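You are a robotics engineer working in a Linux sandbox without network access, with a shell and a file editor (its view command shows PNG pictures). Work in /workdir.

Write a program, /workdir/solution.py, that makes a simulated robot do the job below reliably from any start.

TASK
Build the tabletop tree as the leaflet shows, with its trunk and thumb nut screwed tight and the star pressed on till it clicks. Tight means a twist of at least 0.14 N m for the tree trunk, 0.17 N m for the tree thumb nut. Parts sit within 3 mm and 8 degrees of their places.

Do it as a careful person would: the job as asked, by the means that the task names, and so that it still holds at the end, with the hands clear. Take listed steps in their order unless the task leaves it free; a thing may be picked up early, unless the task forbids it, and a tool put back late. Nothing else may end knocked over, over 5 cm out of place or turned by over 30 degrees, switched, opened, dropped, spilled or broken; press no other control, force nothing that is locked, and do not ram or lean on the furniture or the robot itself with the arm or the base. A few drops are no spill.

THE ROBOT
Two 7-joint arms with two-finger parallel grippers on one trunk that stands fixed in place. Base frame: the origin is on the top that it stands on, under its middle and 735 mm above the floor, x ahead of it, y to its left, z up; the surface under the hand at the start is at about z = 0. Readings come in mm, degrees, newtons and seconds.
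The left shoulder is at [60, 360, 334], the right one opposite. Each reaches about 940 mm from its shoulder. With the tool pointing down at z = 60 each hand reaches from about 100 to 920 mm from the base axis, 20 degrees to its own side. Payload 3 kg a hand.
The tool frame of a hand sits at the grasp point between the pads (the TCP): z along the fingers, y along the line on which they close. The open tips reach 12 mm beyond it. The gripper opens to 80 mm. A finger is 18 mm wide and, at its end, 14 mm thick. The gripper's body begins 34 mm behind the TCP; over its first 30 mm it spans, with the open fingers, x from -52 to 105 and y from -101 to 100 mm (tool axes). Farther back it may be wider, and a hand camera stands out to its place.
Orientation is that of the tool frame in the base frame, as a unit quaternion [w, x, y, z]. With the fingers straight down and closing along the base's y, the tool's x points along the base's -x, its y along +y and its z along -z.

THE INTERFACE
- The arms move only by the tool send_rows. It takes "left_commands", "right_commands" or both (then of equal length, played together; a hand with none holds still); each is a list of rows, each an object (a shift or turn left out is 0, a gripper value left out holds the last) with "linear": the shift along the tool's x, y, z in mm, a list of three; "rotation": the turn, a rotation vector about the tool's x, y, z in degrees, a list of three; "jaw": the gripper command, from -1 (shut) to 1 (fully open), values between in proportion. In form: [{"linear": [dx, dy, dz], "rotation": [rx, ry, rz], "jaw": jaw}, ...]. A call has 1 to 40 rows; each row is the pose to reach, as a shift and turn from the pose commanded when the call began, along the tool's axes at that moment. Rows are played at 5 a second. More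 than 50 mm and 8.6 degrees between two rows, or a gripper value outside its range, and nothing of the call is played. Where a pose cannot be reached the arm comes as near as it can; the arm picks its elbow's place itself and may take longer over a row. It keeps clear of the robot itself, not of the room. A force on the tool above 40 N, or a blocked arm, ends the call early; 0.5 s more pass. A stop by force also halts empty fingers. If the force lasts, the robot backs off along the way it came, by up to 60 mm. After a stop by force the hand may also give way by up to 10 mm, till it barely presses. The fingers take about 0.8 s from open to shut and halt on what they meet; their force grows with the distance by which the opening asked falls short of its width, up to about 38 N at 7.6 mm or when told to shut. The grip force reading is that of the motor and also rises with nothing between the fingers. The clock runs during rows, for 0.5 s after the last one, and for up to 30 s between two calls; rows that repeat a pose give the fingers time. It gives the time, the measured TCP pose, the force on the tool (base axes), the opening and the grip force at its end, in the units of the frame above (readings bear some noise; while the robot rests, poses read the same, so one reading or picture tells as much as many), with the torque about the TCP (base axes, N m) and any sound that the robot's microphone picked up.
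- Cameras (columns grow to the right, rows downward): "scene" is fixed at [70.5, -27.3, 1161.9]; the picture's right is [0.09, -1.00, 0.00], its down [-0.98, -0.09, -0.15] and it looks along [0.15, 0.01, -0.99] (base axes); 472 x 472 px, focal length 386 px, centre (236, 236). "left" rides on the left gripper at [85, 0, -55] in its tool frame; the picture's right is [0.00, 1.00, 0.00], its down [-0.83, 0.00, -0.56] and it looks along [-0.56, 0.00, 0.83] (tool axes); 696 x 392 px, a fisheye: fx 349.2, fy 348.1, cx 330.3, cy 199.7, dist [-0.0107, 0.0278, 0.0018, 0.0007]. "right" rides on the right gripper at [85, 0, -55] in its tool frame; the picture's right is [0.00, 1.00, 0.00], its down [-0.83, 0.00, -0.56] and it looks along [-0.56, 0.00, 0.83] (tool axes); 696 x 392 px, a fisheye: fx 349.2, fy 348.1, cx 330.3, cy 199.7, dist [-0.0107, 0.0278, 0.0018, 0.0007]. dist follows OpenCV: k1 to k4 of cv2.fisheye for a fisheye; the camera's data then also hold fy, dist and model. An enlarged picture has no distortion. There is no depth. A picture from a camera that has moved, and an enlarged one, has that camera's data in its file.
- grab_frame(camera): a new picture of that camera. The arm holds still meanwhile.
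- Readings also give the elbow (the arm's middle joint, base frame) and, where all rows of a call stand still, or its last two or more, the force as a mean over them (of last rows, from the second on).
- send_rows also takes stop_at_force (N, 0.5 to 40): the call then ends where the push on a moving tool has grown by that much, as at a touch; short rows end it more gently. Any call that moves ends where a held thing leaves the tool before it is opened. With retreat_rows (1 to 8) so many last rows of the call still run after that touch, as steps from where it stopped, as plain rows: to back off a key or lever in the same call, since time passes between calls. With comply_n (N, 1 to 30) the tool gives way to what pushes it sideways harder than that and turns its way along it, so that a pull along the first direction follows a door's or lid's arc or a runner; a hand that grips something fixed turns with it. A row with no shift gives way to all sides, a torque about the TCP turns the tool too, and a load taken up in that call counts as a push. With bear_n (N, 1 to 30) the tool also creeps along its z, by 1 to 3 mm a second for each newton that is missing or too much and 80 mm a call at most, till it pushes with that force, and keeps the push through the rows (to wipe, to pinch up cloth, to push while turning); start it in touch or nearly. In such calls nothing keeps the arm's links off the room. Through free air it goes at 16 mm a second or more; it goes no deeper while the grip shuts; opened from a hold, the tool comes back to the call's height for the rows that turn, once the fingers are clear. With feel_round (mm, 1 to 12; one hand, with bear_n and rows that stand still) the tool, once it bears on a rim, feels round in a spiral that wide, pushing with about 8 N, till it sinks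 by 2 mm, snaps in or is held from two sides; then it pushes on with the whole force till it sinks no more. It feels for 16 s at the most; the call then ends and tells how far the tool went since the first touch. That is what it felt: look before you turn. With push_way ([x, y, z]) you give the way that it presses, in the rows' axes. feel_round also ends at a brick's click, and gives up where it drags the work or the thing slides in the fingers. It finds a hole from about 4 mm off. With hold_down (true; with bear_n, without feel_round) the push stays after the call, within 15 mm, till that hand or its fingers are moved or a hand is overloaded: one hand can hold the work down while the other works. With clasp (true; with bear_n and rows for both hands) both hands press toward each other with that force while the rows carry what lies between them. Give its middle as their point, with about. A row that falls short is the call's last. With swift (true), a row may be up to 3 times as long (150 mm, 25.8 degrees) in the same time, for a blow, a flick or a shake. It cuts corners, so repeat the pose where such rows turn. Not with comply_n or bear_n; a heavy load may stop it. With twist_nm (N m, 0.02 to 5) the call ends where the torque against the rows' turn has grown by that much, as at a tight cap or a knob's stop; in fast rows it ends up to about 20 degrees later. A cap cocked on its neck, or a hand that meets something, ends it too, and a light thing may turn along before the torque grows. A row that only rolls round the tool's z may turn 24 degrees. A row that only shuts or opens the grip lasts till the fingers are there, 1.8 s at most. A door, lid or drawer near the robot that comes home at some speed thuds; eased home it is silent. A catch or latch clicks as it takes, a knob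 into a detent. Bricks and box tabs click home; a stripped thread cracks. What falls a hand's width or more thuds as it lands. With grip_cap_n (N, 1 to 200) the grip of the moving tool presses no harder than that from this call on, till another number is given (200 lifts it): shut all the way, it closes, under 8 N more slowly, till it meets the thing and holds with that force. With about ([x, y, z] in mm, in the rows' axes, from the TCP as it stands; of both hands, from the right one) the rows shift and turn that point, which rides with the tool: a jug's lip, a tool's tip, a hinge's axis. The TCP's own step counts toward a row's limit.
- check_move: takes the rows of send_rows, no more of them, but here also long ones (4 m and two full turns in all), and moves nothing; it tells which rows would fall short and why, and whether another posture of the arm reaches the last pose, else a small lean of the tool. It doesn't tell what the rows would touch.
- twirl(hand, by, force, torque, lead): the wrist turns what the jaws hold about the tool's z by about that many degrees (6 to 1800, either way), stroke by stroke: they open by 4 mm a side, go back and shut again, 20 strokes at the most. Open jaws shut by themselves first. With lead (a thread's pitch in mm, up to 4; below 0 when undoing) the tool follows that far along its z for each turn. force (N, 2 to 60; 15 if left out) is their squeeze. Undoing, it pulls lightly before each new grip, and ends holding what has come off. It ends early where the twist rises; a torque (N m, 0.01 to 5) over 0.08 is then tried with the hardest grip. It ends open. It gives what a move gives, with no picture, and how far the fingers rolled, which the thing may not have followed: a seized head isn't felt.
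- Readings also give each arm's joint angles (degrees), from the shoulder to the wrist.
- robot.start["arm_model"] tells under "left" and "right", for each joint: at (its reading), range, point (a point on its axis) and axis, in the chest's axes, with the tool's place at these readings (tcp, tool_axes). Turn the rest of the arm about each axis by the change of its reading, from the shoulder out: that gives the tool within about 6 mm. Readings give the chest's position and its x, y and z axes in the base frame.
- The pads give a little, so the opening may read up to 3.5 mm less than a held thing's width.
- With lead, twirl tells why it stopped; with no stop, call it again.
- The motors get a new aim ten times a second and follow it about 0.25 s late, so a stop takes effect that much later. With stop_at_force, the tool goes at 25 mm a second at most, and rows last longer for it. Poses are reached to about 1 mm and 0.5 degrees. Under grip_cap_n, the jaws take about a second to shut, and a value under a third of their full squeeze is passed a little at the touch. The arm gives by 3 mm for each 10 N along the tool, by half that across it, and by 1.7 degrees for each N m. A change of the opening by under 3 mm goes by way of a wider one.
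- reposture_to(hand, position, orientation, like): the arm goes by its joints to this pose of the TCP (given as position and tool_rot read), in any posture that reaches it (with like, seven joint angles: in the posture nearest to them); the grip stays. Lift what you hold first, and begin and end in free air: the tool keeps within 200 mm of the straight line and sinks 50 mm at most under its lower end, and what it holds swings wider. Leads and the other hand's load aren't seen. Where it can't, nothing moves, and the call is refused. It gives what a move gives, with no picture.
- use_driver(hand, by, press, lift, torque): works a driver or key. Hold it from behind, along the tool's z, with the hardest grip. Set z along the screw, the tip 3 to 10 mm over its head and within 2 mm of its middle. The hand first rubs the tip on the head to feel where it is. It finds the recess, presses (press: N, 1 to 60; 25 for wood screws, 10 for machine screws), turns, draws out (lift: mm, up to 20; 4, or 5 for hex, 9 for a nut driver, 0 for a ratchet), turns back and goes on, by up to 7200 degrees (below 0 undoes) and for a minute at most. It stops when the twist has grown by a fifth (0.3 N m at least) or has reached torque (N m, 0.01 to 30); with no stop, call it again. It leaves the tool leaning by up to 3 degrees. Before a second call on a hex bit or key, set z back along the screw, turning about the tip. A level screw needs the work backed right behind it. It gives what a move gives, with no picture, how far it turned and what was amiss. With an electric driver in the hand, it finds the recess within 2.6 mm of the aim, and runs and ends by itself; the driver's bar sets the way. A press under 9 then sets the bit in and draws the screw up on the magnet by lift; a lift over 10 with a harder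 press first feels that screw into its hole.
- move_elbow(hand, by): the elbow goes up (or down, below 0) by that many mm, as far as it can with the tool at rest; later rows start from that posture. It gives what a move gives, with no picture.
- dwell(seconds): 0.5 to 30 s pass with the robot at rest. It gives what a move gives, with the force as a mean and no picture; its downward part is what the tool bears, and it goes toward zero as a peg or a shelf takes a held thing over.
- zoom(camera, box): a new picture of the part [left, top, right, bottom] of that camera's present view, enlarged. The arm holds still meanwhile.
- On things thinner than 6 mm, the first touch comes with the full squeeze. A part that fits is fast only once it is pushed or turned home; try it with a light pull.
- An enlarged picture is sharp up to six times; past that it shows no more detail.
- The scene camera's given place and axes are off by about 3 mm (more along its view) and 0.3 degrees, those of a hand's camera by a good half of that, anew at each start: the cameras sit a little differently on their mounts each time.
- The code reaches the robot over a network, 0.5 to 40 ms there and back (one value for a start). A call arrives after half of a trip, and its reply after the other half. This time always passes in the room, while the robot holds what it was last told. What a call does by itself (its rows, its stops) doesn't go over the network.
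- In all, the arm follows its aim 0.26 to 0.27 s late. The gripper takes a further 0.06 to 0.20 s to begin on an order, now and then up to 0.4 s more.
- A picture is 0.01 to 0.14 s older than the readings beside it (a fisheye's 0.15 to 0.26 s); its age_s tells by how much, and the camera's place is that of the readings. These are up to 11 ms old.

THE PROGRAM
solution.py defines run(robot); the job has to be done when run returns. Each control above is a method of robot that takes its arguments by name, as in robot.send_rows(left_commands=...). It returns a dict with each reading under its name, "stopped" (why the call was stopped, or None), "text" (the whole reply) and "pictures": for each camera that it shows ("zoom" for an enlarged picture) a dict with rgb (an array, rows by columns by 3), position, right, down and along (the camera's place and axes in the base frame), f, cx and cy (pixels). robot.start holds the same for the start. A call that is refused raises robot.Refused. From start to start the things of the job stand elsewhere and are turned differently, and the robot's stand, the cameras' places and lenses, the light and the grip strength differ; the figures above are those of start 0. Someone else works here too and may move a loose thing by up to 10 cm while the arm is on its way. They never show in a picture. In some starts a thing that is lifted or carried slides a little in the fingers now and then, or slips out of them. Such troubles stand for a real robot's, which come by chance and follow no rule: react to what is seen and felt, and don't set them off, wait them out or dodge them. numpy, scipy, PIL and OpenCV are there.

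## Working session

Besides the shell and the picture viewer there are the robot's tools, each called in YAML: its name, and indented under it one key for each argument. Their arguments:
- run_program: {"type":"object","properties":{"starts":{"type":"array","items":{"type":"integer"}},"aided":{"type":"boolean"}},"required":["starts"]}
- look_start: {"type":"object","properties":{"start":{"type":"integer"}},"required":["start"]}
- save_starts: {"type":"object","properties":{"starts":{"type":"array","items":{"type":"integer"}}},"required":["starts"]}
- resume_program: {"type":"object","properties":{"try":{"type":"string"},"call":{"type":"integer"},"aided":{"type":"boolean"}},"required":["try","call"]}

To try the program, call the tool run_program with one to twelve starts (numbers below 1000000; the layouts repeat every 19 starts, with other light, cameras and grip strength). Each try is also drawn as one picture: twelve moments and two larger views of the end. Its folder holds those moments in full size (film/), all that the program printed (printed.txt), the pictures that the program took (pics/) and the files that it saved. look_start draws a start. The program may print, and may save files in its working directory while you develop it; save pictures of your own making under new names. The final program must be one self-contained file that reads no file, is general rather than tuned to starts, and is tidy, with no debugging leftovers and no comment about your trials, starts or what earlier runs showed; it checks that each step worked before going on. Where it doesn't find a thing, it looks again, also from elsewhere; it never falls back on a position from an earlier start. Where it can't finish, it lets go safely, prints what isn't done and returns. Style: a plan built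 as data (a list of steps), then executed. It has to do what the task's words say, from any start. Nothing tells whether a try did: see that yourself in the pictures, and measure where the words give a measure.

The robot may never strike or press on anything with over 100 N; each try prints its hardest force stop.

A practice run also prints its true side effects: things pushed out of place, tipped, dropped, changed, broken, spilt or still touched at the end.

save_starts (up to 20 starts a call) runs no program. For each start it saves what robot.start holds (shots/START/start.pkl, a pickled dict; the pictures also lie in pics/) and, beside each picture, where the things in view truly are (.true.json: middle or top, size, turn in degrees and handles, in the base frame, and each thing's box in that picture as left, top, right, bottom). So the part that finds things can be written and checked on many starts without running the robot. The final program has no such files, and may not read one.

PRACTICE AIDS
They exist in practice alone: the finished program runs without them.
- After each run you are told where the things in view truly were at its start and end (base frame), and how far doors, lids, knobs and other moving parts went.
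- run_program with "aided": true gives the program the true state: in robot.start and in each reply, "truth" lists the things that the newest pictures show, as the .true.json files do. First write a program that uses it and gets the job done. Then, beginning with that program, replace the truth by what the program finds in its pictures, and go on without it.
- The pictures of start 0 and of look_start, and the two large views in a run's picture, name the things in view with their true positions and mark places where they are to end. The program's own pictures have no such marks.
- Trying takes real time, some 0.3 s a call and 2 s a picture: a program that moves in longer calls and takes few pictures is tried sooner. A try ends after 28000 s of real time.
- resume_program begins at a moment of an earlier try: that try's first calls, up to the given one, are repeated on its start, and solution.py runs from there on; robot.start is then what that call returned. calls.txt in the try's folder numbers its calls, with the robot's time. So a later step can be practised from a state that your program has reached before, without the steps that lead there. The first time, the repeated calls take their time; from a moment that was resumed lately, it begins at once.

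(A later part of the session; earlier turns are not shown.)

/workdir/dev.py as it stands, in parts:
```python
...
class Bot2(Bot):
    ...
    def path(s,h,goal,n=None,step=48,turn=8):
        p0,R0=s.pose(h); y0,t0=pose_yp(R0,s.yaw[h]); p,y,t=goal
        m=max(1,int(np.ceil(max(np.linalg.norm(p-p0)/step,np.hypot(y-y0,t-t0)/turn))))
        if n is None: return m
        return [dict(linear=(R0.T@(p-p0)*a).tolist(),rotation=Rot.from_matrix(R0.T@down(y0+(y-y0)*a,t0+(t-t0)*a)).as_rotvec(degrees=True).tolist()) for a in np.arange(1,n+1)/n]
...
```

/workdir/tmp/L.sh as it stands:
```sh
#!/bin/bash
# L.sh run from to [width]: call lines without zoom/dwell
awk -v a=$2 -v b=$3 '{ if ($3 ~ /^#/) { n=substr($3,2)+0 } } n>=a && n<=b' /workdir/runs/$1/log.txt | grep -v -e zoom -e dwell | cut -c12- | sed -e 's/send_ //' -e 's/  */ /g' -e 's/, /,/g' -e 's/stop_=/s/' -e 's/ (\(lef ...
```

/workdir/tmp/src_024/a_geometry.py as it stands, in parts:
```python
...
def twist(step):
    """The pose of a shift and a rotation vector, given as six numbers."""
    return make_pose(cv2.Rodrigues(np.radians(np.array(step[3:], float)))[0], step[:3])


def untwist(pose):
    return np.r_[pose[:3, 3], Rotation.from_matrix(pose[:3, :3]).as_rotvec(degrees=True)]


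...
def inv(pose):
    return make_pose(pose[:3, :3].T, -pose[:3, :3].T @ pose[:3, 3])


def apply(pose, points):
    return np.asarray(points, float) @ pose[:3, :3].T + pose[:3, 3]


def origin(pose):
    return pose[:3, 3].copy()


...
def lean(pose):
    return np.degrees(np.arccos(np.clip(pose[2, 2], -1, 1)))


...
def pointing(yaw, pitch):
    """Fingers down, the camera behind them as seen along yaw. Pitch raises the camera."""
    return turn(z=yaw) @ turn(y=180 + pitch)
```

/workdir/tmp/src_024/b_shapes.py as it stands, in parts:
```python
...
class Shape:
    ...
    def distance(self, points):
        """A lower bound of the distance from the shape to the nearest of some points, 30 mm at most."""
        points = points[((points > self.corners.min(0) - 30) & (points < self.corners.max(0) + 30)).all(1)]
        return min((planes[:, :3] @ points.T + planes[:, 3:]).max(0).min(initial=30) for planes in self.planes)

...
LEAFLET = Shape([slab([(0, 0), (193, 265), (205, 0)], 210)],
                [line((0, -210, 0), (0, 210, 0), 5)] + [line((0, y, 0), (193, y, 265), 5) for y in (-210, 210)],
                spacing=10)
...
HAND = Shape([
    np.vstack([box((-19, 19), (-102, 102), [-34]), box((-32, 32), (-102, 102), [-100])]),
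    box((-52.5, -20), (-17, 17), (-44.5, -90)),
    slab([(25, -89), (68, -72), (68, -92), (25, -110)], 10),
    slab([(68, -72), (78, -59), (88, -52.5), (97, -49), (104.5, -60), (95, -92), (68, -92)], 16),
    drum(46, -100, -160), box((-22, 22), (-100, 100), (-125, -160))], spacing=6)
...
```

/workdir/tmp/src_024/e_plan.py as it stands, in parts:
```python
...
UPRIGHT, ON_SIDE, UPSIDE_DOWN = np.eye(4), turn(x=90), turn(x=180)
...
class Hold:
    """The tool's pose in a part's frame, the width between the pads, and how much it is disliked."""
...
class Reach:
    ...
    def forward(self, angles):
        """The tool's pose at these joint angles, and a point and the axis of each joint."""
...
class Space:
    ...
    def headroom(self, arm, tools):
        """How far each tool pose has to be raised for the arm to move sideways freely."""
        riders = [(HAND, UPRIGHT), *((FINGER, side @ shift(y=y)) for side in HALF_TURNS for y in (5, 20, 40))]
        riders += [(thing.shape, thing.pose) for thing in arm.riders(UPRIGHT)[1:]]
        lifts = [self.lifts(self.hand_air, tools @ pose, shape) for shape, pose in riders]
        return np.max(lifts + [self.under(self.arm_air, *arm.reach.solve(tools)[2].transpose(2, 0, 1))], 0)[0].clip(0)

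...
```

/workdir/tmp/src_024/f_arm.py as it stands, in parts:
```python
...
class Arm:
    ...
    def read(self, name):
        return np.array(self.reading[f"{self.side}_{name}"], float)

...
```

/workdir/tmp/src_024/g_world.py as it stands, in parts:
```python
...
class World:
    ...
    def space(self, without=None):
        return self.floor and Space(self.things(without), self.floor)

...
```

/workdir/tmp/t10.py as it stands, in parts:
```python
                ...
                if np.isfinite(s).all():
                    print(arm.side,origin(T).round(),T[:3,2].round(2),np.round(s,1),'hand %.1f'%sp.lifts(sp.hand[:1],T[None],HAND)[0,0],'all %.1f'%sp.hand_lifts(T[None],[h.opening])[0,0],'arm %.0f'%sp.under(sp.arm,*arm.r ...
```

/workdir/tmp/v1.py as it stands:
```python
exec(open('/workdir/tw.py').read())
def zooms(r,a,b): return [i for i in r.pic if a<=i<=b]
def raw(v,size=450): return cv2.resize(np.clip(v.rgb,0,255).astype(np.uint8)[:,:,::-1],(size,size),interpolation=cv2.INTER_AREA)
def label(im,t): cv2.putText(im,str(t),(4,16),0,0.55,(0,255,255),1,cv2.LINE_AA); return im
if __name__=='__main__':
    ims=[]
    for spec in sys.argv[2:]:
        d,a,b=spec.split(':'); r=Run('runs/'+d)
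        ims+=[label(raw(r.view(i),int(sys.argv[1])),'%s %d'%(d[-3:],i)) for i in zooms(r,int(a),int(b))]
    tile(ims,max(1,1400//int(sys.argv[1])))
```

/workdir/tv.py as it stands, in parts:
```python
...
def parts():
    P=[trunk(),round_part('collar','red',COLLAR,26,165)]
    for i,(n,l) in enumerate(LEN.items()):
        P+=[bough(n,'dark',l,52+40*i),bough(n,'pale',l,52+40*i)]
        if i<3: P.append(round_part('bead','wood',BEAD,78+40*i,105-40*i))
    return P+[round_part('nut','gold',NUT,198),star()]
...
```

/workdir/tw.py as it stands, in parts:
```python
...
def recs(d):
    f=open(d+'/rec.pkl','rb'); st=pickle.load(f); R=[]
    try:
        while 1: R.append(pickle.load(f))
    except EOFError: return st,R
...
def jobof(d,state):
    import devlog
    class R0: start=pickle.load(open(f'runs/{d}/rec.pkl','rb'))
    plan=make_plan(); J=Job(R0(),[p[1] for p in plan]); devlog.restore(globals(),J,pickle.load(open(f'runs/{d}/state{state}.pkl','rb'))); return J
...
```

View /workdir/tmp/m.png

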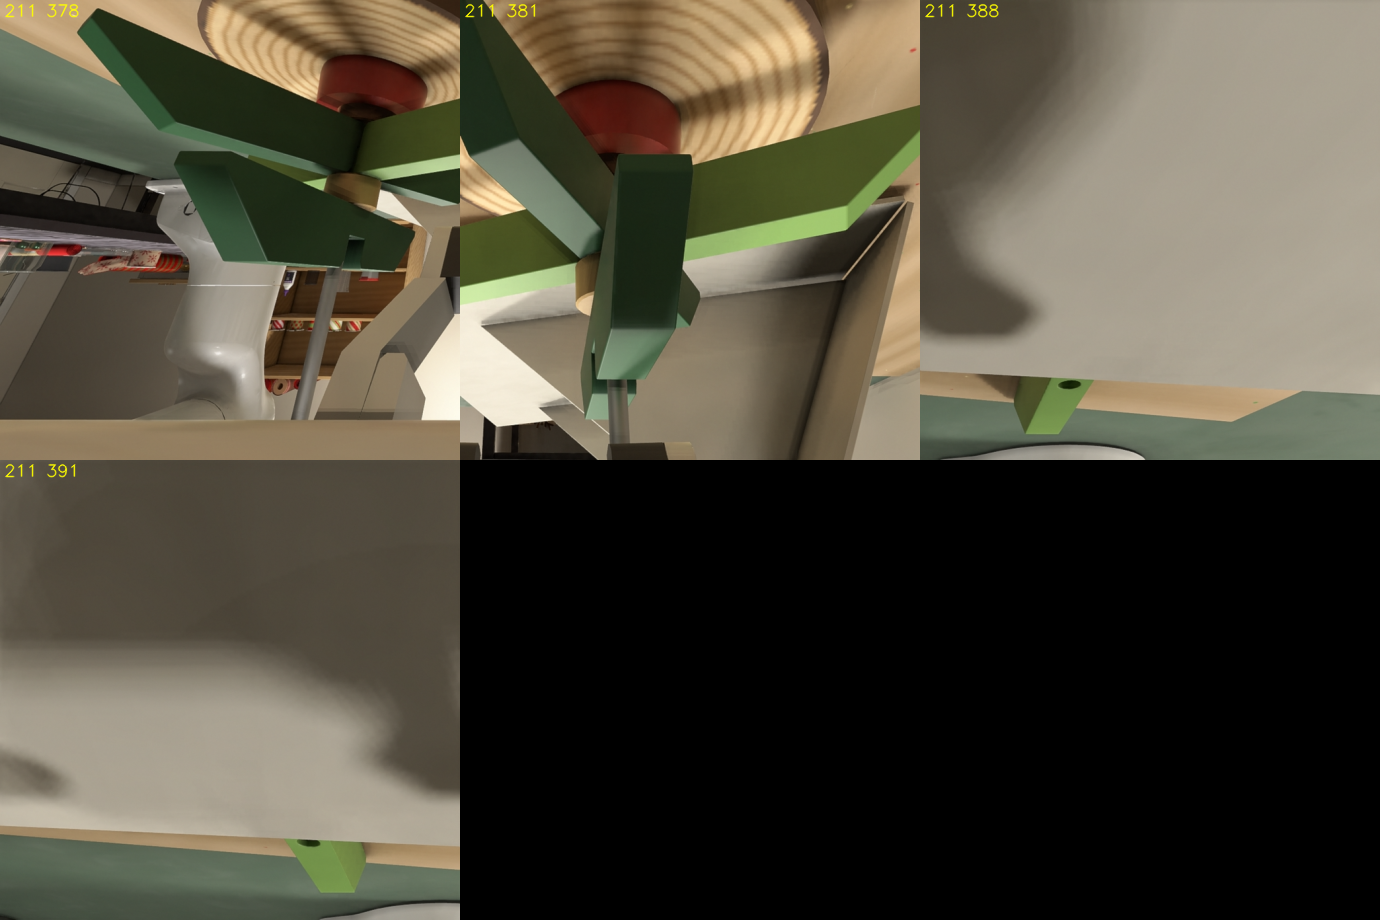

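```bash
cd /workdir; awk '{ if ($3 ~ /^#/) { n=substr($3,2)+0 } } n>=334 && n<=367' runs/024_start211/log.txt | grep -v dwell | cut -c6-170 | sed -e 's/  */ /g'; python3 tmp/v1.py 340 024_start211:338:371; cat > tmp/t30.py <<'EOF'
import sys; sys.path.insert(0,'/workdir')
exec(open('/workdir/tw.py').read())
J=jobof('024_start211',5); L=J.fixtures[3]; print(untwist(L.pose), L.middle)
EOF
python3 tmp/t30.py
```

```text
 592 #334 zoom camer=right box=[70, 0, 335, 280] 
 592 #335 zoom camer=right box=[325, 0, 590, 280] 
 592 find_tree [cpu 0.2] base [420. 39.5 22. ] y0.0 no truth
 592 check_top [cpu 0.3] due long dark bough
 592 look_for [cpu 3.1] base [420. 40. 22.] | long dark bough [599. 327. 22.] | long pale bough [ 291. -261. 22.] | bead [235. -33. 16.] | short dark bough [4
 592 improve [cpu 0.1] long dark bough: take left c4.4 hold[-60.2 0. 16.7 0. -30. 0. ] w14 at[599.3 326.5 9. ] short0 / put None
 597 #336 repos r n0 p[329.7, -369.9, 699.6] F[-0.5, 0.7, 0.3] Tz0.01 gap79.9 q[94, 0, 120, -2] 
 598 #337 send_ r n2 p[330.0, -369.9, 700.6] F[0.6, -0.4, -0.1] Tz-0.04 gap79.9 q[94, 0, 120, -2] 
 599 #338 send_ l n1 p[330.2, 370.0, 700.0] F[-0.6, 0.1, -0.5] Tz-0.01 gap80.0 q[94, 0, 120, -2] 
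 601 #339 repos l n0 p[587.3, 472.5, 461.3] F[-0.1, 0.2, -0.1] Tz0.00 gap80.0 q[118, -46, 70, 63] 
 604 #340 repos l n0 p[527.3, 321.0, 94.9] F[0.2, -0.7, 0.1] Tz-0.01 gap80.0 q[151, -39, -6, 93] 
 605 #342 zoom camer=left box=[121, 39, 343, 262] 
 606 #343 send_ l n3 p[563.0, 273.0, 95.5] F[-0.5, 1.4, -0.2] Tz-0.01 gap80.0 q[143, -35, 2, 93] 
 607 #345 zoom camer=left box=[271, 37, 496, 262] 
 607 sight [cpu 0.5] long dark bough [600.2 325.9 22.1] y37.8 err [ 0.2 -0.1 0.1] yaw -0.2 tilt 0.0/0 like [0.8, 0.81, 0.82]
 609 #346 send_ l n4 p[552.7, 290.3, 70.1] F[0.0, 0.3, 0.7] Tz0.00 gap28.6 q[145, -35, -4, 94] 
 611 #347 send_ l n7 stop_=4 p[553.5, 289.7, 44.4] F[-0.3, -0.1, -0.4] Tz0.00 gap28.6 q[143, -33, -8, 95] 
 613 #348 send_ l n9 stop_=3 p[553.5, 289.1, 25.2] F[0.5, -0.6, 0.2] Tz0.02 gap28.6 q[142, -32, -10, 96] 
 615 #349 send_ l n1 p[553.5, 289.0, 25.1] F[-0.4, -0.5, 1.1] Tz-0.03 gap13.1 q[142, -32, -10, 96] 
 616 #350 send_ l n3 p[552.6, 288.7, 45.7] F[0.0, -0.3, -1.2] Tz0.04 gap13.1 q[143, -32, -7, 94] 
 616 take [cpu 0.9] long dark bough
 618 #351 send_ l n7 p[550.0, 290.5, 283.5] F[-0.1, -0.3, 0.1] Tz-0.02 gap13.1 q[147, -16, 26, 64] 
 621 #352 repos l n0 p[539.8, 229.3, 195.9] F[-0.2, 1.0, -0.1] Tz0.24 gap13.1 q[143, 4, 29, 12] 
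 623 #353 repos l n0 p[520.1, 133.8, 174.2] F[-0.7, 0.8, -0.3] Tz0.01 gap13.1 q[138, 24, 32, -40] 
 625 #354 repos l n0 p[505.2, 29.4, 239.1] F[0.2, 0.3, -0.2] Tz0.00 gap13.1 q[133, 47, 35, -94] 
 626 #356 zoom camer=left box=[0, 105, 201, 306] 
 627 #357 send_ l n2 p[505.1, 29.0, 271.9] F[-0.2, 0.6, -0.3] Tz-0.04 gap13.1 q[132, 43, 38, -90] 
 628 #358 repos l n0 p[334.7, 29.5, 264.7] F[0.6, -0.3, -0.6] Tz-0.03 gap13.1 q[156, 59, 36, -88] 
 629 #359 send_ l n2 p[335.6, 29.5, 238.8] F[0.6, 0.4, 0.2] Tz0.00 gap13.1 q[157, 63, 31, -93] 
 630 #361 zoom camer=left box=[476, 105, 679, 308] 
 630 sight_tip [cpu 0.8] base [420.3 40.2 22.7] y0.0 err [ 0.3 0.2 -4.3] yaw -90.0 tilt 0.0/0 tyaw -90.0 agr [0.07, 0.19] trunk err [0.3 0.2 0.2] yaw -22.0 tilt 
 630 #362 zoom camer=left box=[258, 254, 393, 389] 
 632 #364 zoom camer=right box=[499, 63, 599, 163] 
 632 #365 zoom camer=right box=[481, 18, 581, 118] 
 632 watch [cpu 0.1] 1 skew [ 1.5 -0.1 1. ] agr [0.82]
 632 sight_held [cpu 0.3] change [ 0.3 -0.2 0.6 0.4 -0.8 0.4] err [0.1 0. 0.8] yaw 0.4 tilt 0.9/1 agr [0.85, 0.63]
 634 #366 send_ l n8 p[418.9, 99.2, 258.7] F[0.5, -1.5, -0.5] Tz0.03 gap13.1 q[152, 52, 40, -99] 
 635 #367 send_ l n2 p[419.4, 99.1, 251.0] F[0.3, -0.6, 0.6] Tz0.01 gap13.1 q[152, 53, 39, -100] 
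[588.  40.   9.   0.   0.   0.] [690.5  40.  141.5]
```

View /workdir/tmp/m.png

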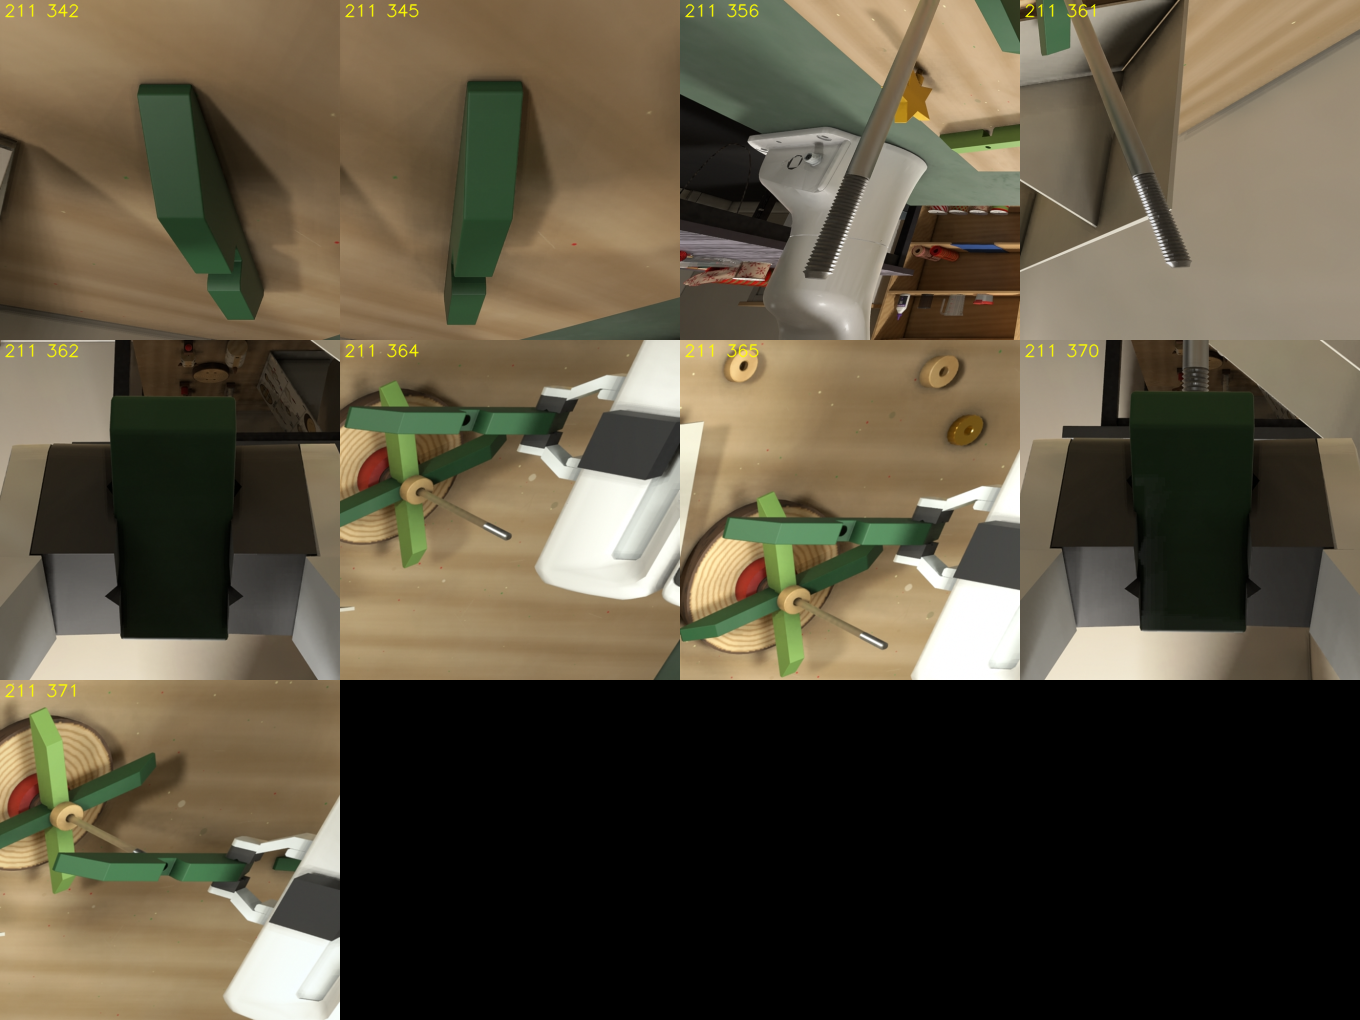

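```bash
cd /workdir; cat > tmp/t30.py <<'EOF'
import sys; sys.path.insert(0,'/workdir')
exec(open('/workdir/tw.py').read())
J=jobof('024_start211',5); L=J.fixtures[3]; st0,R=recs('runs/024_start211')
a=J.arms[0]; p=J.parts[5]; p.pose=None; a.part=p; a.hold=Hold(twist([-60.2,0,16.7,0,-30,0])@pointing(0,0),14)
S=J.space()
for i in range(350,355):
    print(i,np.round(R[i-1][2]['left_joint angles']),np.round(R[i-1][1].get('like',[0])),R[i-1][2]['left_elbow'],R[i-1][2]['left_ft_torque'],R[i-1][2]['text'][-100:].replace('\n',' ') if i==352 else '')
for i in range(352,355):
    a.reading=R[i-1][2]
    for q in np.linspace(R[i-2][2]['left_joint angles'],R[i-1][2]['left_joint angles'],5):
        T=a.reach.forward(q)[0]; B=T@inv(a.hold.tool)
        pts=lambda sh,P:apply(inv(L.pose)@P,sh.skin)
        print(i,origin(T).round(),'lean %.0f'%lean(T@UPSIDE_DOWN),'tip',apply(B,(77,0,0)).round(),'head %.0f'%S.headroom(a,T[None])[0],'d bough %.0f hand %.0f'%(LEAFLET.distance(pts(p.shape,B)),LEAFLET.distance(pts(HAND,T))), 'arm %.0f'%min((LEAFLET.planes[0][:,:3]@apply(inv(L.pose),a.reach.forward(q)[1]).T+LEAFLET.planes[0][:,3:]).max(0)))
EOF
python3 tmp/t30.py; ls runs/024_start211/film
```

```text
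350 [ 64.  40. -52. 143. -32.  -7.  94.] [0] [226.9, 174.4, 546.7] [-0.02, 0.04, 0.04] 
351 [ 139.   20. -127.  147.  -16.   26.   64.] [0] [56.6, 272.5, 647.1] [-0.02, 0.0, -0.02] 
352 [104.  14. -85. 143.   4.  29.  12.] [104.  14. -85. 142.   5.  29.  11.] [121.0, 258.6, 636.3] [0.1, -0.08, 0.24]  chest position: [-0.1, -0.1, 334.0] chest axes: [[1.0, 0.0, 0.0], [0.0, 1.0, 0.0], [0.0, 0.0, 1.0]]
353 [ 66.   9. -40. 138.  24.  32. -40.] [ 68.   9. -42. 138.  26.  32. -41.] [154.4, 282.4, 636.7] [-0.02, 0.04, 0.01] 
354 [ 32.   4.   1. 133.  47.  35. -94.] [ 33.   4.   0. 133.  47.  35. -94.] [145.5, 304.3, 645.2] [0.09, 0.0, 0.0] 
352 [550. 290. 284.] lean 30 tip [658. 375. 267.] head 0 d bough 30 hand 30 arm 276
352 [550. 278. 260.] lean 27 tip [668. 345. 234.] head 0 d bough 30 hand 30 arm 259
352 [548. 264. 236.] lean 23 tip [672. 312. 199.] head 0 d bough 30 hand 30 arm 244
352 [544. 248. 215.] lean 19 tip [671. 274. 165.] head 0 d bough 23 hand 30 arm 231
352 [540. 229. 196.] lean 14 tip [664. 233. 136.] head 26 d bough 12 hand 30 arm 222
353 [540. 229. 196.] lean 14 tip [664. 233. 136.] head 26 d bough 12 hand 30 arm 222
353 [535. 208. 181.] lean 10 tip [652. 188. 112.] head 35 d bough 7 hand 30 arm 214
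353 [529. 185. 173.] lean 6 tip [637. 139.  99.] head 27 d bough 11 hand 30 arm 210
353 [524. 160. 170.] lean 5 tip [619.  90.  97.] head 0 d bough 23 hand 30 arm 210
353 [520. 133. 175.] lean 9 tip [599.  41. 108.] head 0 d bough 30 hand 30 arm 213
354 [520. 133. 175.] lean 9 tip [599.  41. 108.] head 0 d bough 30 hand 30 arm 213
354 [516. 107. 184.] lean 14 tip [578.  -3. 128.] head 18 d bough 30 hand 30 arm 220
354 [513.  80. 199.] lean 20 tip [555. -44. 155.] head 13 d bough 30 hand 30 arm 228
354 [509.  55. 217.] lean 25 tip [531. -79. 187.] head 2 d bough 30 hand 30 arm 240
354 [505.  30. 239.] lean 30 tip [ 506. -108.  222.] head 1 d bough 30 hand 30 arm 253
00_0s.png
01_40s.png
02_64s.png
03_114s.png
04_250s.png
05_352s.png
06_438s.png
07_601s.png
08_829s.png
09_1079s.png
10_1199s.png
11_1368s.png
```

```bash
cd /workdir; for s in 11 12; do awk '$3=="STEP"{on=($4>=11 && $4<=12)} on' runs/024_start221/log.txt | grep -v '  #' | grep -v look_for | cut -c6- | sed -e 's/\[cpu [0-9.]*\] //' -e 's/  */ /g' -e 's/\[ /[/g' | cut -c1-180; break; done; grep find_on_rod runs/024_start221/log.txt | cut -c6- | sed -e 's/\[cpu [0-9.]*\] //' -e 's/  */ /g' | cut -c1-110 | head -11
```

```text
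 988 STEP 11 shortest dark bough (after call 612)
 988 improve shortest dark bough: take right c2.4 hold[27.6 0. 16.9 0. 15. 0. ] w14 at[354. 241.5 9. ] short0 / put None
 996 sight TROUBLE the shortest dark bough is not where it was
 996 take TROUBLE the shortest dark bough is not where it was
 996 PRINT shortest dark bough: the shortest dark bough is not where it was
 1035 find_tree base [421.4 40.9 22.6] y0.0 no truth
 1035 check_top due shortest dark bough
 1035 improve shortest dark bough: take right c1.7 hold[-21.9 0. 16.8 0. -20. 0. ] w14 at[373.8 299.4 9. ] short0 / put None
 1044 sight shortest dark bough [373.8 299.7 22.2] y108.6 err [-0.2 0.7 0.2] yaw -0.4 tilt 0.0/0 like [0.76, 0.76, 0.77]
 1053 take shortest dark bough
 1063 sight_tip base [421.3 40.6 21.5] y0.0 no truth agr [0.7, 0.36] trunk err [0.3 -0.4 -1. ] yaw -21.0 tilt 0.0/0
 1065 watch 1 skew [0.3 1. -0.1] agr [0.75]
 1065 sight_held change [0.6 -0.1 0.6 -0.1 -0.3 0.1] err [-0.2 1.1 0.9] yaw 0.2 tilt 0.4/0 agr [0.79, 0.79]
 1072 watch 1 skew [0.3 1. -0.1] agr [0.79]
 1072 sight_held change [0.2 0.1 -0. -0.1 0.2 -0.1] err [0.4 0.7 0.8] yaw -0.3 tilt 0.0/0 agr [0.79, 0.79]
 1072 sunk True
 1072 enter right c1.7 hold[-22.1 -0.1 16. 0.1 -20.3 -0.1] w14 at[421.3 40.6 182.5] short0 peck [0. 0. 0.]
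 1078 lower True left 0.4
 1079 lower True left -0.0
 1081 lower True left 1.8
 1087 find_on_rod True shortest dark bough [420.7 41. 195.7] y89.8 err [-0.3 1. -0.3] yaw -0.2 tilt 0.5/0 miss [0.3 0.6 0.3 -0. 0.5 -0.2] like [0.84, 0.84]
 1087 carry_out True
 1087 STEP 12 shortest pale bough (after call 699)
 1087 improve shortest pale bough: take left c2.9 hold[-27.4 0. 17. 0. -10. 0. ] w14 at[277.5 -252.5 9. ] short0 / put None
 1103 sight shortest pale bough [278.6 -251.7 22.1] y154.7 err [-0.4 0.3 0.1] yaw -0.3 tilt 0.0/0 like [0.84, 0.84, 0.84]
 1112 take shortest pale bough
 1124 sight_tip TROUBLE the tree is not where it was
 1124 PRINT shortest pale bough: the tree is not where it was
 1161 find_tree base [421.3 40.6 22. ] y0.0 no truth
 1161 check_top due shortest dark bough
 1161 carry_out True
 1161 STEP 11 shortest dark bough (after call 759)
 1186 find_on_rod True shortest dark bough [418.7 40.5 196.3] y100.2 err [-0.3 -0.5 0.3] yaw 0.2 tilt 0.3/0 miss [-0.1 2.7 0.3 -0. 0.3 10.2] like [0.3, 0.73]
 1201 take shortest dark bough
 1203 regrip left c1.6 hold[-22.2 0. 16.4 0. -20. 0. ] w14 at[421.3 40.6 183. ] short0
 1203 lower True left -16.5
 1203 lower True left -3.5
 1204 lower True left 1.4
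 1210 find_on_rod True shortest dark bough [419.4 40.8 196. ] y78.5 err [0.4 -0.2 -0. ] yaw 0.5 tilt 0.7/0 miss [0.3 1.8 -0. -0.7 -0.2 -11.5] like [0.31, 0.8]
 1226 take shortest dark bough
 1227 regrip right c1.6 hold[-21.6 0. 16.6 0. -20. 0. ] w14 at[421.3 40.6 183. ] short0
 1227 lower True left -16.5
 1227 lower True left -3.5
 1228 lower True left 1.4
 1234 find_on_rod True shortest dark bough [419.3 41.9 195.7] y101.9 err [0.3 0.9 -0.3] yaw -0.1 tilt 0.4/0 miss [1.4 1.9 -0.3 -0.4 -0.1 11.9] like [0.28, 0.8]
 1250 take shortest dark bough
 1251 regrip left c1.8 hold[-28.2 0. 17. 0. -20. 0. ] w14 at[421.3 40.6 183. ] short0
 1251 lower True left -16.6
 1251 lower True left -3.6
 1252 lower True left 0.9
 1253 PRINT shortest dark bough: it does not sit in its place
 1276 find_tree base [421.3 40.6 22. ] y0.0 no truth
 1276 find_on_rod True shortest dark bough [420.2 41.3 196.7] y89.2 err [0.2 0.3 0.7] yaw 0.2 tilt 0.1/0 miss [0.7 1.2 0.7 0.1 0.1 -0.8] like [0.77, 0.77]
 1286 find_on_rod True shortest dark bough [420.1 42. 196.1] y89.1 err [0.1 1. 0.1] yaw 0.1 tilt 0.3/0 miss [1.4 1.2 0.1 -0.1 0.2 -0.9] like [0.77, 0.76]
 1286 carry_out True
 1286 STEP 12 shortest pale bough (after call 855)
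 1286 improve shortest pale bough: take right c3.0 hold[-27.4 0. 17. 0. -10. 0. ] w14 at[345.4 222.4 9. ] short0 / put None
 1297 sight shortest pale bough [345. 223.1 22.5] y45.9 err [-0. 0.1 0.5] yaw -0.1 tilt 0.0/0 like [0.74, 0.75, 0.75]
 1306 take shortest pale bough
 1314 sight_tip base [418.9 41. 22.7] y0.0 err [-0.1 0. -4.3] yaw -89.0 tilt 0.0/0 tyaw -91.0 agr [0.25, 0.14] trunk err [-0.1 0. 0.2] yaw -19.0 tilt 0.0/0
 1316 watch 1 skew [0.2 1. -0.2] agr [0.68]
 1316 sight_held change [0.6 -0. 0.4 0.1 -0.7 0.1] err [0.1 -0. 0.1] yaw 0.2 tilt 0.8/0 agr [0.81, 0.81]
 1323 watch 1 skew [0.2 1. -0.2] agr [0.81]
 1323 sight_held change [0.3 0. -0. 0.1 -0.2 -0. ] err [-0.1 -0.2 0.2] yaw 0.1 tilt 0.1/0 agr [0.81, 0.81]
 1323 sunk True
 1323 enter right c0.7 hold[-28.6 -0. 17.6 -0.1 -10.7 -0.1] w14 at[418.9 41. 183.7] short0 peck [0. 0. 0.]
 1329 lower True left 0.4
 1329 lower True left -12.6
 1331 lower True left 0.3
 1337 find_on_rod True shortest pale bough [418.7 40.8 196.2] y0.3 err [-0.3 -0.2 0.2] yaw 0.3 tilt 0.2/0 miss [-0.2 -0.1 -0.5 0.2 0.1 0.2] like [0.69, 0.69]
 1337 carry_out True
 347 find_on_rod True collar [420.2 40. 45.5] y0.4 err [-0.8 -0. 0.5] yaw 15.4 tilt 0.8/0 miss [-0.4 -0.1 -0.2
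 413 find_on_rod True longest dark bough [420.9 40.8 76.6] y89.9 err [-0.1 -0.2 0.6] yaw -0.1 tilt 0.2/0 miss 
 483 find_on_rod True longest pale bough [421.3 40.3 76.5] y0.1 err [0.3 0.3 0.5] yaw 0.1 tilt 0.1/0 miss [ 0.
 551 find_on_rod True bead [421.2 40.3 96.6] y0.0 err [-0.8 -0.7 0.6] yaw 75.0 tilt 0.2/0 miss [ 0.3 0.3 -0. 0
 619 find_on_rod True long dark bough [421.7 41.4 116. ] y90.0 err [-0.3 0.4 0. ] yaw -0.0 tilt 0.1/0 miss [ 0
 721 find_on_rod True long pale bough [421.1 39.9 116.4] y-0.2 err [ 0.1 -0.1 0.4] yaw -0.2 tilt 0.2/0 miss [ 
 783 find_on_rod True bead [420.7 40.7 136.2] y0.0 err [-0.3 -0.3 0.2] yaw 8.0 tilt 0.3/0 miss [-0.3 0.7 -0.2 
 845 find_on_rod True short dark bough [421.1 41.2 156.4] y90.2 err [0.1 0.2 0.4] yaw 0.2 tilt 0.4/0 miss [ 0.
 920 find_on_rod True short pale bough [420.3 40.3 156. ] y-0.4 err [-0.7 0.3 -0. ] yaw -0.4 tilt 0.2/0 miss [
 988 find_on_rod True bead [420.9 40.6 176.4] y0.0 err [-0.1 0.6 0.4] yaw -31.0 tilt 0.4/0 miss [-0.5 -0.4 -0.
 1087 find_on_rod True shortest dark bough [420.7 41. 195.7] y89.8 err [-0.3 1. -0.3] yaw -0.2 tilt 0.5/0 miss
```

View /workdir/runs/024_start221/film.png

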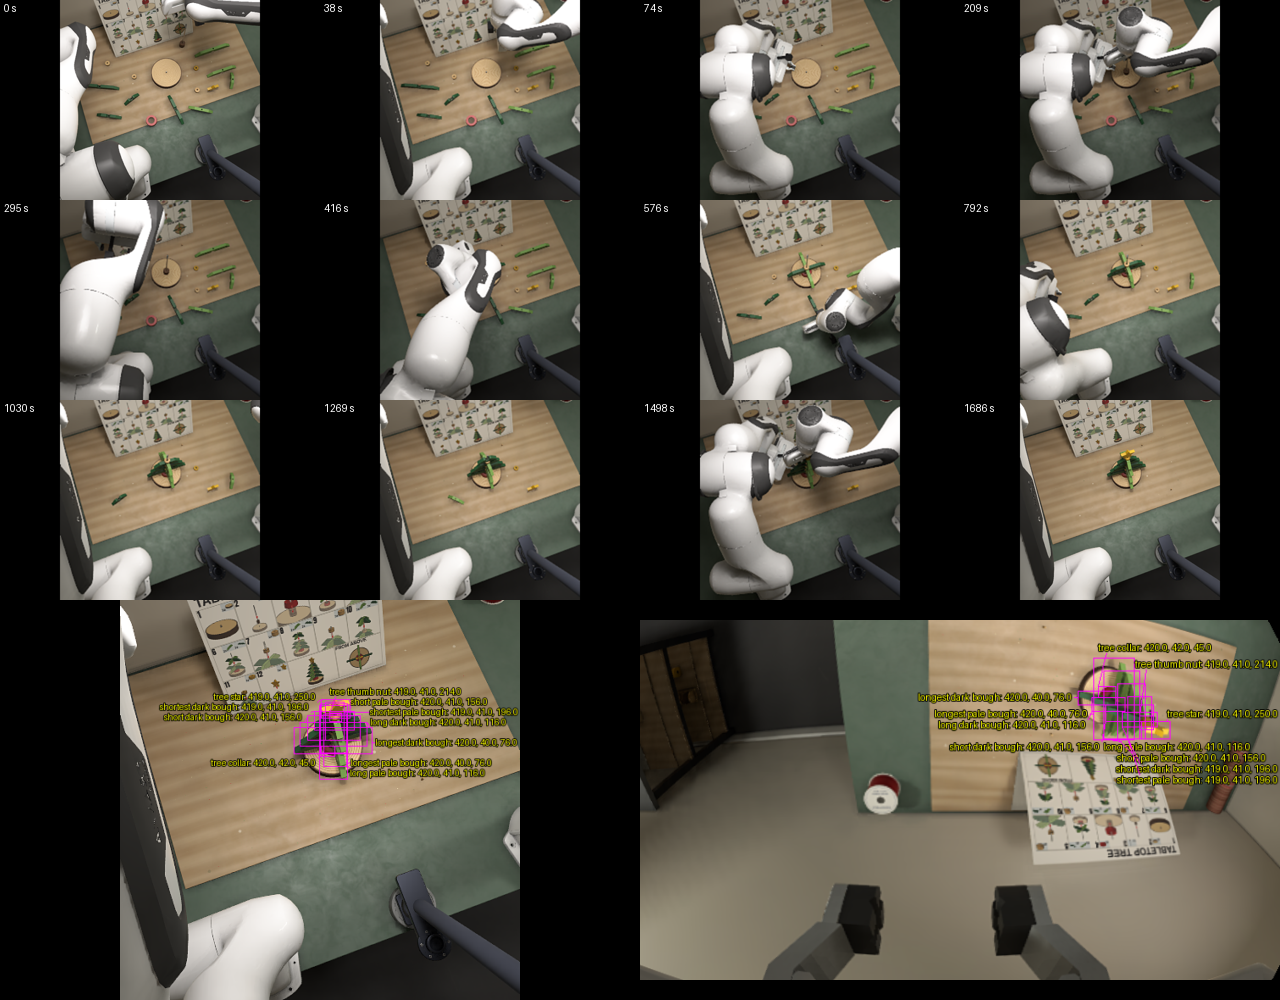

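```bash
cd /workdir; awk '{ if ($3 ~ /^#/) { n=substr($3,2)+0 } } n>=712 && n<=730' runs/024_start221/log.txt | grep -v dwell | cut -c6-170 | sed -e 's/  */ /g'; python3 tmp/v1.py 400 024_start221:712:730;  tmp/L.sh 024_start221 780 800
```

```text
 1103 #712 zoom camer=left box=[145, 97, 329, 282] 
 1103 sight [cpu 0.4] shortest pale bough [ 278.6 -251.7 22.1] y154.7 err [-0.4 0.3 0.1] yaw -0.3 tilt 0.0/0 like [0.84, 0.84, 0.84]
 1105 #713 send_ l n4 p[302.6, -264.3, 71.5] F[0.1, 0.2, -0.9] Tz0.00 gap28.0 q[91, 6, 52, -142] 
 1107 #714 send_ l n7 stop_=4 p[303.1, -263.8, 44.8] F[-0.3, -0.5, 0.8] Tz0.01 gap28.0 q[90, 5, 50, -142] 
 1109 #715 send_ l n9 stop_=3 p[304.0, -263.1, 27.1] F[1.2, -0.9, 0.8] Tz-0.02 gap28.0 q[90, 5, 49, -142] 
 1110 #716 send_ l n1 p[303.9, -263.3, 27.4] F[0.5, -0.2, 0.6] Tz0.02 gap13.4 q[89, 6, 49, -143] 
 1112 #717 send_ l n3 p[302.8, -263.7, 46.0] F[0.2, 0.5, -0.6] Tz-0.02 gap13.4 q[90, 6, 50, -143] 
 1112 take [cpu 0.8] shortest pale bough
 1114 #718 send_ l n6 p[333.2, -208.3, 98.0] F[-0.1, -0.2, 0.5] Tz0.00 gap12.7 q[102, 6, 51, -147] 
 1119 #719 repos l n0 p[393.8, 0.5, 283.4] F[0.5, 0.4, 0.8] Tz0.01 gap12.7 q[139, -10, 44, 55] 
 1120 #720 send_ l n2 p[393.2, 0.8, 265.1] F[-0.1, -0.4, -0.3] Tz0.01 gap12.7 q[140, -10, 42, 56] 
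 1121 #722 zoom camer=left box=[346, 168, 490, 313] 
 1123 #723 send_ l n7 p[393.2, 78.3, 267.3] F[1.5, -2.9, 2.9] Tz-0.07 gap12.7 q[150, -10, 39, 49] 
 1124 #725 zoom camer=left box=[167, 163, 310, 306] 
 1124 sight_tip TROUBLE the tree is not where it was
 1124 PRINT shortest pale bough: the tree is not where it was
 1127 #726 repos l n0 p[398.9, 172.8, 434.1] F[0.2, 0.4, 0.0] Tz0.00 gap12.7 q[136, 29, 80, 78] 
 1128 #727 send_ l n2 p[399.6, 172.1, 434.3] F[-0.6, 0.0, -0.2] Tz0.03 gap12.7 q[136, 29, 80, 78] 
 1129 #729 zoom camer=left box=[70, 0, 335, 280] 
 1129 #730 zoom camer=left box=[325, 0, 590, 280] 
 #780 repos l n0 p[468.4,175.4,499.8] F[0.2,-0.1,0.3] Tz-0.04 gap26.9 j-33 
 #781 repos l n0 p[416.8,62.1,272.8] F[-0.3,0.0,-0.4] Tz0.00 gap26.9 j-64 
 #782 l n2 p[418.1,61.9,245.1] F[-0.5,0.4,0.8] Tz-0.02 gap28.1 j-67 
 #783 l n7 s4 p[417.6,62.6,217.8] F[-0.9,0.2,-0.8] Tz0.03 gap28.1 j-70 
 #784 l n9 s3 p[417.9,62.6,200.0] F[0.0,0.1,-0.1] Tz0.02 gap28.1 j-72 
 #785 l n1 p[417.0,62.3,199.7] F[-2.5,-0.3,0.0] Tz-0.06 gap13.7 j-72 
take [cpu 0.4] shortest dark bough
 #786 l n5 p[420.9,63.3,199.9] F[-1.8,-0.9,-0.3] Tz-0.06 gap13.7 j-84 
regrip [cpu 0.6] left c1.6 hold[-22.2 0. 16.4 0. -20. 0. ] w14 at[421.3 40.6 183. ] short0
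lower [cpu 0.0] True left -16.5
lower [cpu 0.0] True left -3.5
 #787 l n2 s4 p[420.6,62.7,199.8] F[-2.6,0.6,0.0] Tz-0.07 gap13.7 j-83 ST 2: FORCE
lower [cpu 0.0] True left 1.4
 #788 l n1 p[422.1,63.6,199.5] F[0.4,-0.7,0.3] Tz-0.01 gap23.6 j-83 
 #789 l n5 p[442.0,62.4,267.7] F[0.0,0.2,0.3] Tz0.00 gap23.6 j-77 
 #792 l n2 p[401.1,64.8,268.6] F[0.3,0.8,-0.2] Tz0.03 gap23.6 j-75 
find_on_rod [cpu 0.4] True shortest dark bough [419.4 40.8 196. ] y78.5 err [ 0.4 -0.2 -0. ] yaw 0.5 tilt 0.7/0 miss [ 0.3 1.8 -0.
 #795 repos l n0 p[459.7,176.9,497.9] F[0.6,0.0,0.7] Tz0.01 gap23.6 j-38 
 #796 repos l n0 p[330.0,370.1,700.4] F[0.3,0.3,1.1] Tz0.02 gap23.6 j-2 
 #797 l n2 p[330.2,370.0,700.4] F[-0.1,-1.1,-0.3] Tz0.02 gap23.6 j-3 
 #798 repos r n0 p[487.7,-149.8,502.9] F[0.5,-0.9,0.2] Tz-0.01 gap80.1 j-27 
 #799 repos r n0 p[416.7,19.5,272.4] F[-1.4,0.8,-0.2] Tz0.00 gap80.1 j-51 
 #800 r n2 p[416.5,18.4,245.0] F[0.6,-0.4,-0.2] Tz0.03 gap27.9 j-53 
```

View /workdir/tmp/m.png

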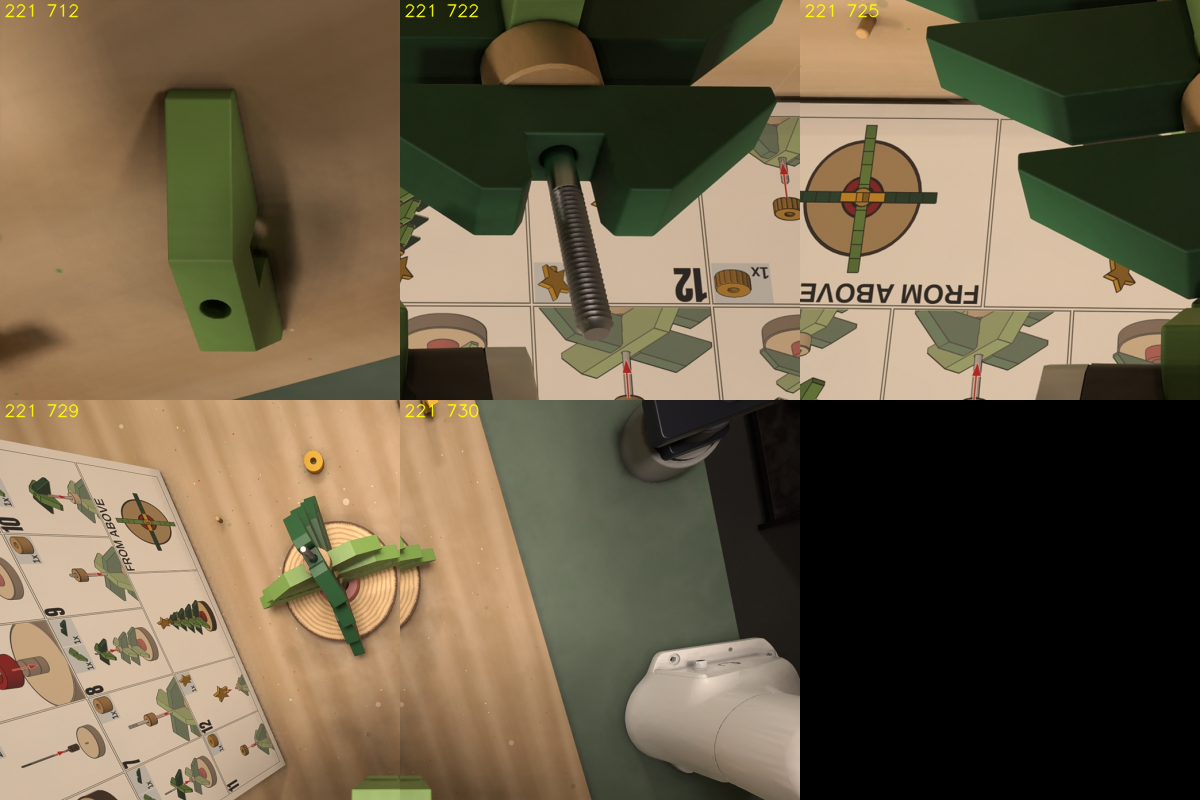

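```bash
cd /workdir; cat > tmp/t31.py <<'EOF'
import sys; sys.path.insert(0,'/workdir')
exec(open('/workdir/tw.py').read())
st0,R=recs('runs/024_start221')
for i in (712,722,725,729,730):
    for t in R[i-1][2].get('truth') or []:
        if t['name'] in('shortest pale bough','tree trunk'): print(i,t['name'],t['centre'],t['yaw'],t['tilt'])
EOF
python3 tmp/t31.py; grep -h 'sight_held' runs/02[24]_*/log.txt | sed -e 's/.*change \[//' -e 's/\].*err/ |/' | awk '{ if ($1*$1+$3*$3>9 || $5*$5>16) print }' | cut -c1-110; awk '{ if ($3 ~ /^#/) { n=substr($3,2)+0 } } n>=759 && n<=768' runs/024_start221/log.txt | grep -v dwell | cut -c6-170 | sed -e 's/  */ /g'
```

```text
712 shortest pale bough [279.0, -252.0, 22.0] -25.0 0
712 tree trunk [421.0, 41.0, 134.0] 21.0 0
722 shortest pale bough [419.0, 1.0, 241.0] 180.0 35
722 tree trunk [421.0, 41.0, 134.0] 21.0 0
725 shortest pale bough [419.0, 78.0, 243.0] 179.0 35
725 tree trunk [419.0, 70.0, 147.0] 20.0 13
729 shortest pale bough [402.0, 179.0, 400.0] -111.0 69
729 tree trunk [419.0, 41.0, 134.0] 19.0 0
730 shortest pale bough [402.0, 179.0, 400.0] -111.0 69
730 tree trunk [419.0, 41.0, 134.0] 19.0 0
  1.9  -0.3   1.1  -0.  -23.4   0.6 | [-0.2 -0.4  0.6] yaw 0.6 tilt 23.7/24 agr [0.09, 0.87]
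 4.5 -0.4 -2.6  0.1  1.1  0.3 | [-5.7 -0.3  0.6] yaw -0.5 tilt 1.2/1 agr [0.47, 0.75]
-8.9  0.1 -3.7  0.  -0.2 -0.1 | [ 0.5 -1.7 -5.5] yaw 0.9 tilt 0.4/0 agr [0.29, 0.65]
-9.7 -0.2  0.1  0.1  1.7 -0.1 | [-0.1  0.6  0.7] yaw 0.9 tilt 41.9/42 agr [0.32, 0.66]
 2.1  0.  -2.5 -0.   1.8 -0.  | [-0.1 -0.   0.2] yaw -75.1 tilt 1.8/3 agr [0.89, 0.88]
 0.4  0.6 -0.7  0.2 -4.3 -0.1 | [ 0.3  0.8 -0.5] yaw -0.0 tilt 4.1/3 agr [0.28, 0.82]
 1161 #759 zoom camer=right box=[325, 0, 590, 280] 
 1161 find_tree [cpu 0.2] base [421.3 40.6 22. ] y0.0 no truth
 1161 check_top [cpu 0.4] due shortest dark bough
 1161 look_for [cpu 1.8] base [421. 41. 22.] | shortest dark bough [421. 41. 196.] | shortest pale bough None | thumb nut [ 398. -113. 14.] | star [ 271. -141. 
 1161 carry_out [cpu 4.0] True
 1161 STEP 11 shortest dark bough (after call 759)
 1164 #760 repos l n0 p[484.5, 237.5, 393.6] F[0.6, -0.3, 0.1] Tz-0.02 gap12.7 q[130, 13, 72, -68] 
 1167 #761 repos l n0 p[354.7, 229.4, 104.4] F[1.0, 0.5, -0.3] Tz0.01 gap12.7 q[167, 25, 24, -135] 
 1168 #762 send_ l n2 p[354.4, 230.0, 68.3] F[0.5, 0.1, -0.9] Tz0.00 gap12.7 q[165, 30, 17, -139] 
 1168 #763 send_ l n9 stop_=4 p[354.3, 230.1, 67.6] F[0.3, 0.7, 0.0] Tz0.05 gap12.7 q[165, 30, 17, -139] ST 2 (left hand): FORCE
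 1169 #764 send_ l n1 p[354.4, 230.1, 67.6] F[0.5, 0.5, -0.7] Tz-0.05 gap26.9 q[165, 32, 17, -140] 
 1170 #765 send_ l n2 p[354.2, 227.9, 110.6] F[-0.3, -0.6, 0.1] Tz-0.01 gap26.9 q[166, 24, 26, -133] 
 1174 #766 repos l n0 p[481.2, 242.1, 398.6] F[0.1, -0.7, -0.6] Tz-0.01 gap26.9 q[130, 12, 73, -68] 
 1176 #767 repos l n0 p[330.2, 370.4, 700.4] F[-0.2, 0.2, 0.7] Tz0.02 gap26.9 q[94, 0, 120, -2] 
 1177 #768 send_ l n2 p[330.2, 370.2, 699.1] F[1.4, 0.3, 0.3] Tz0.02 gap26.9 q[94, 0, 120, -2] 
```

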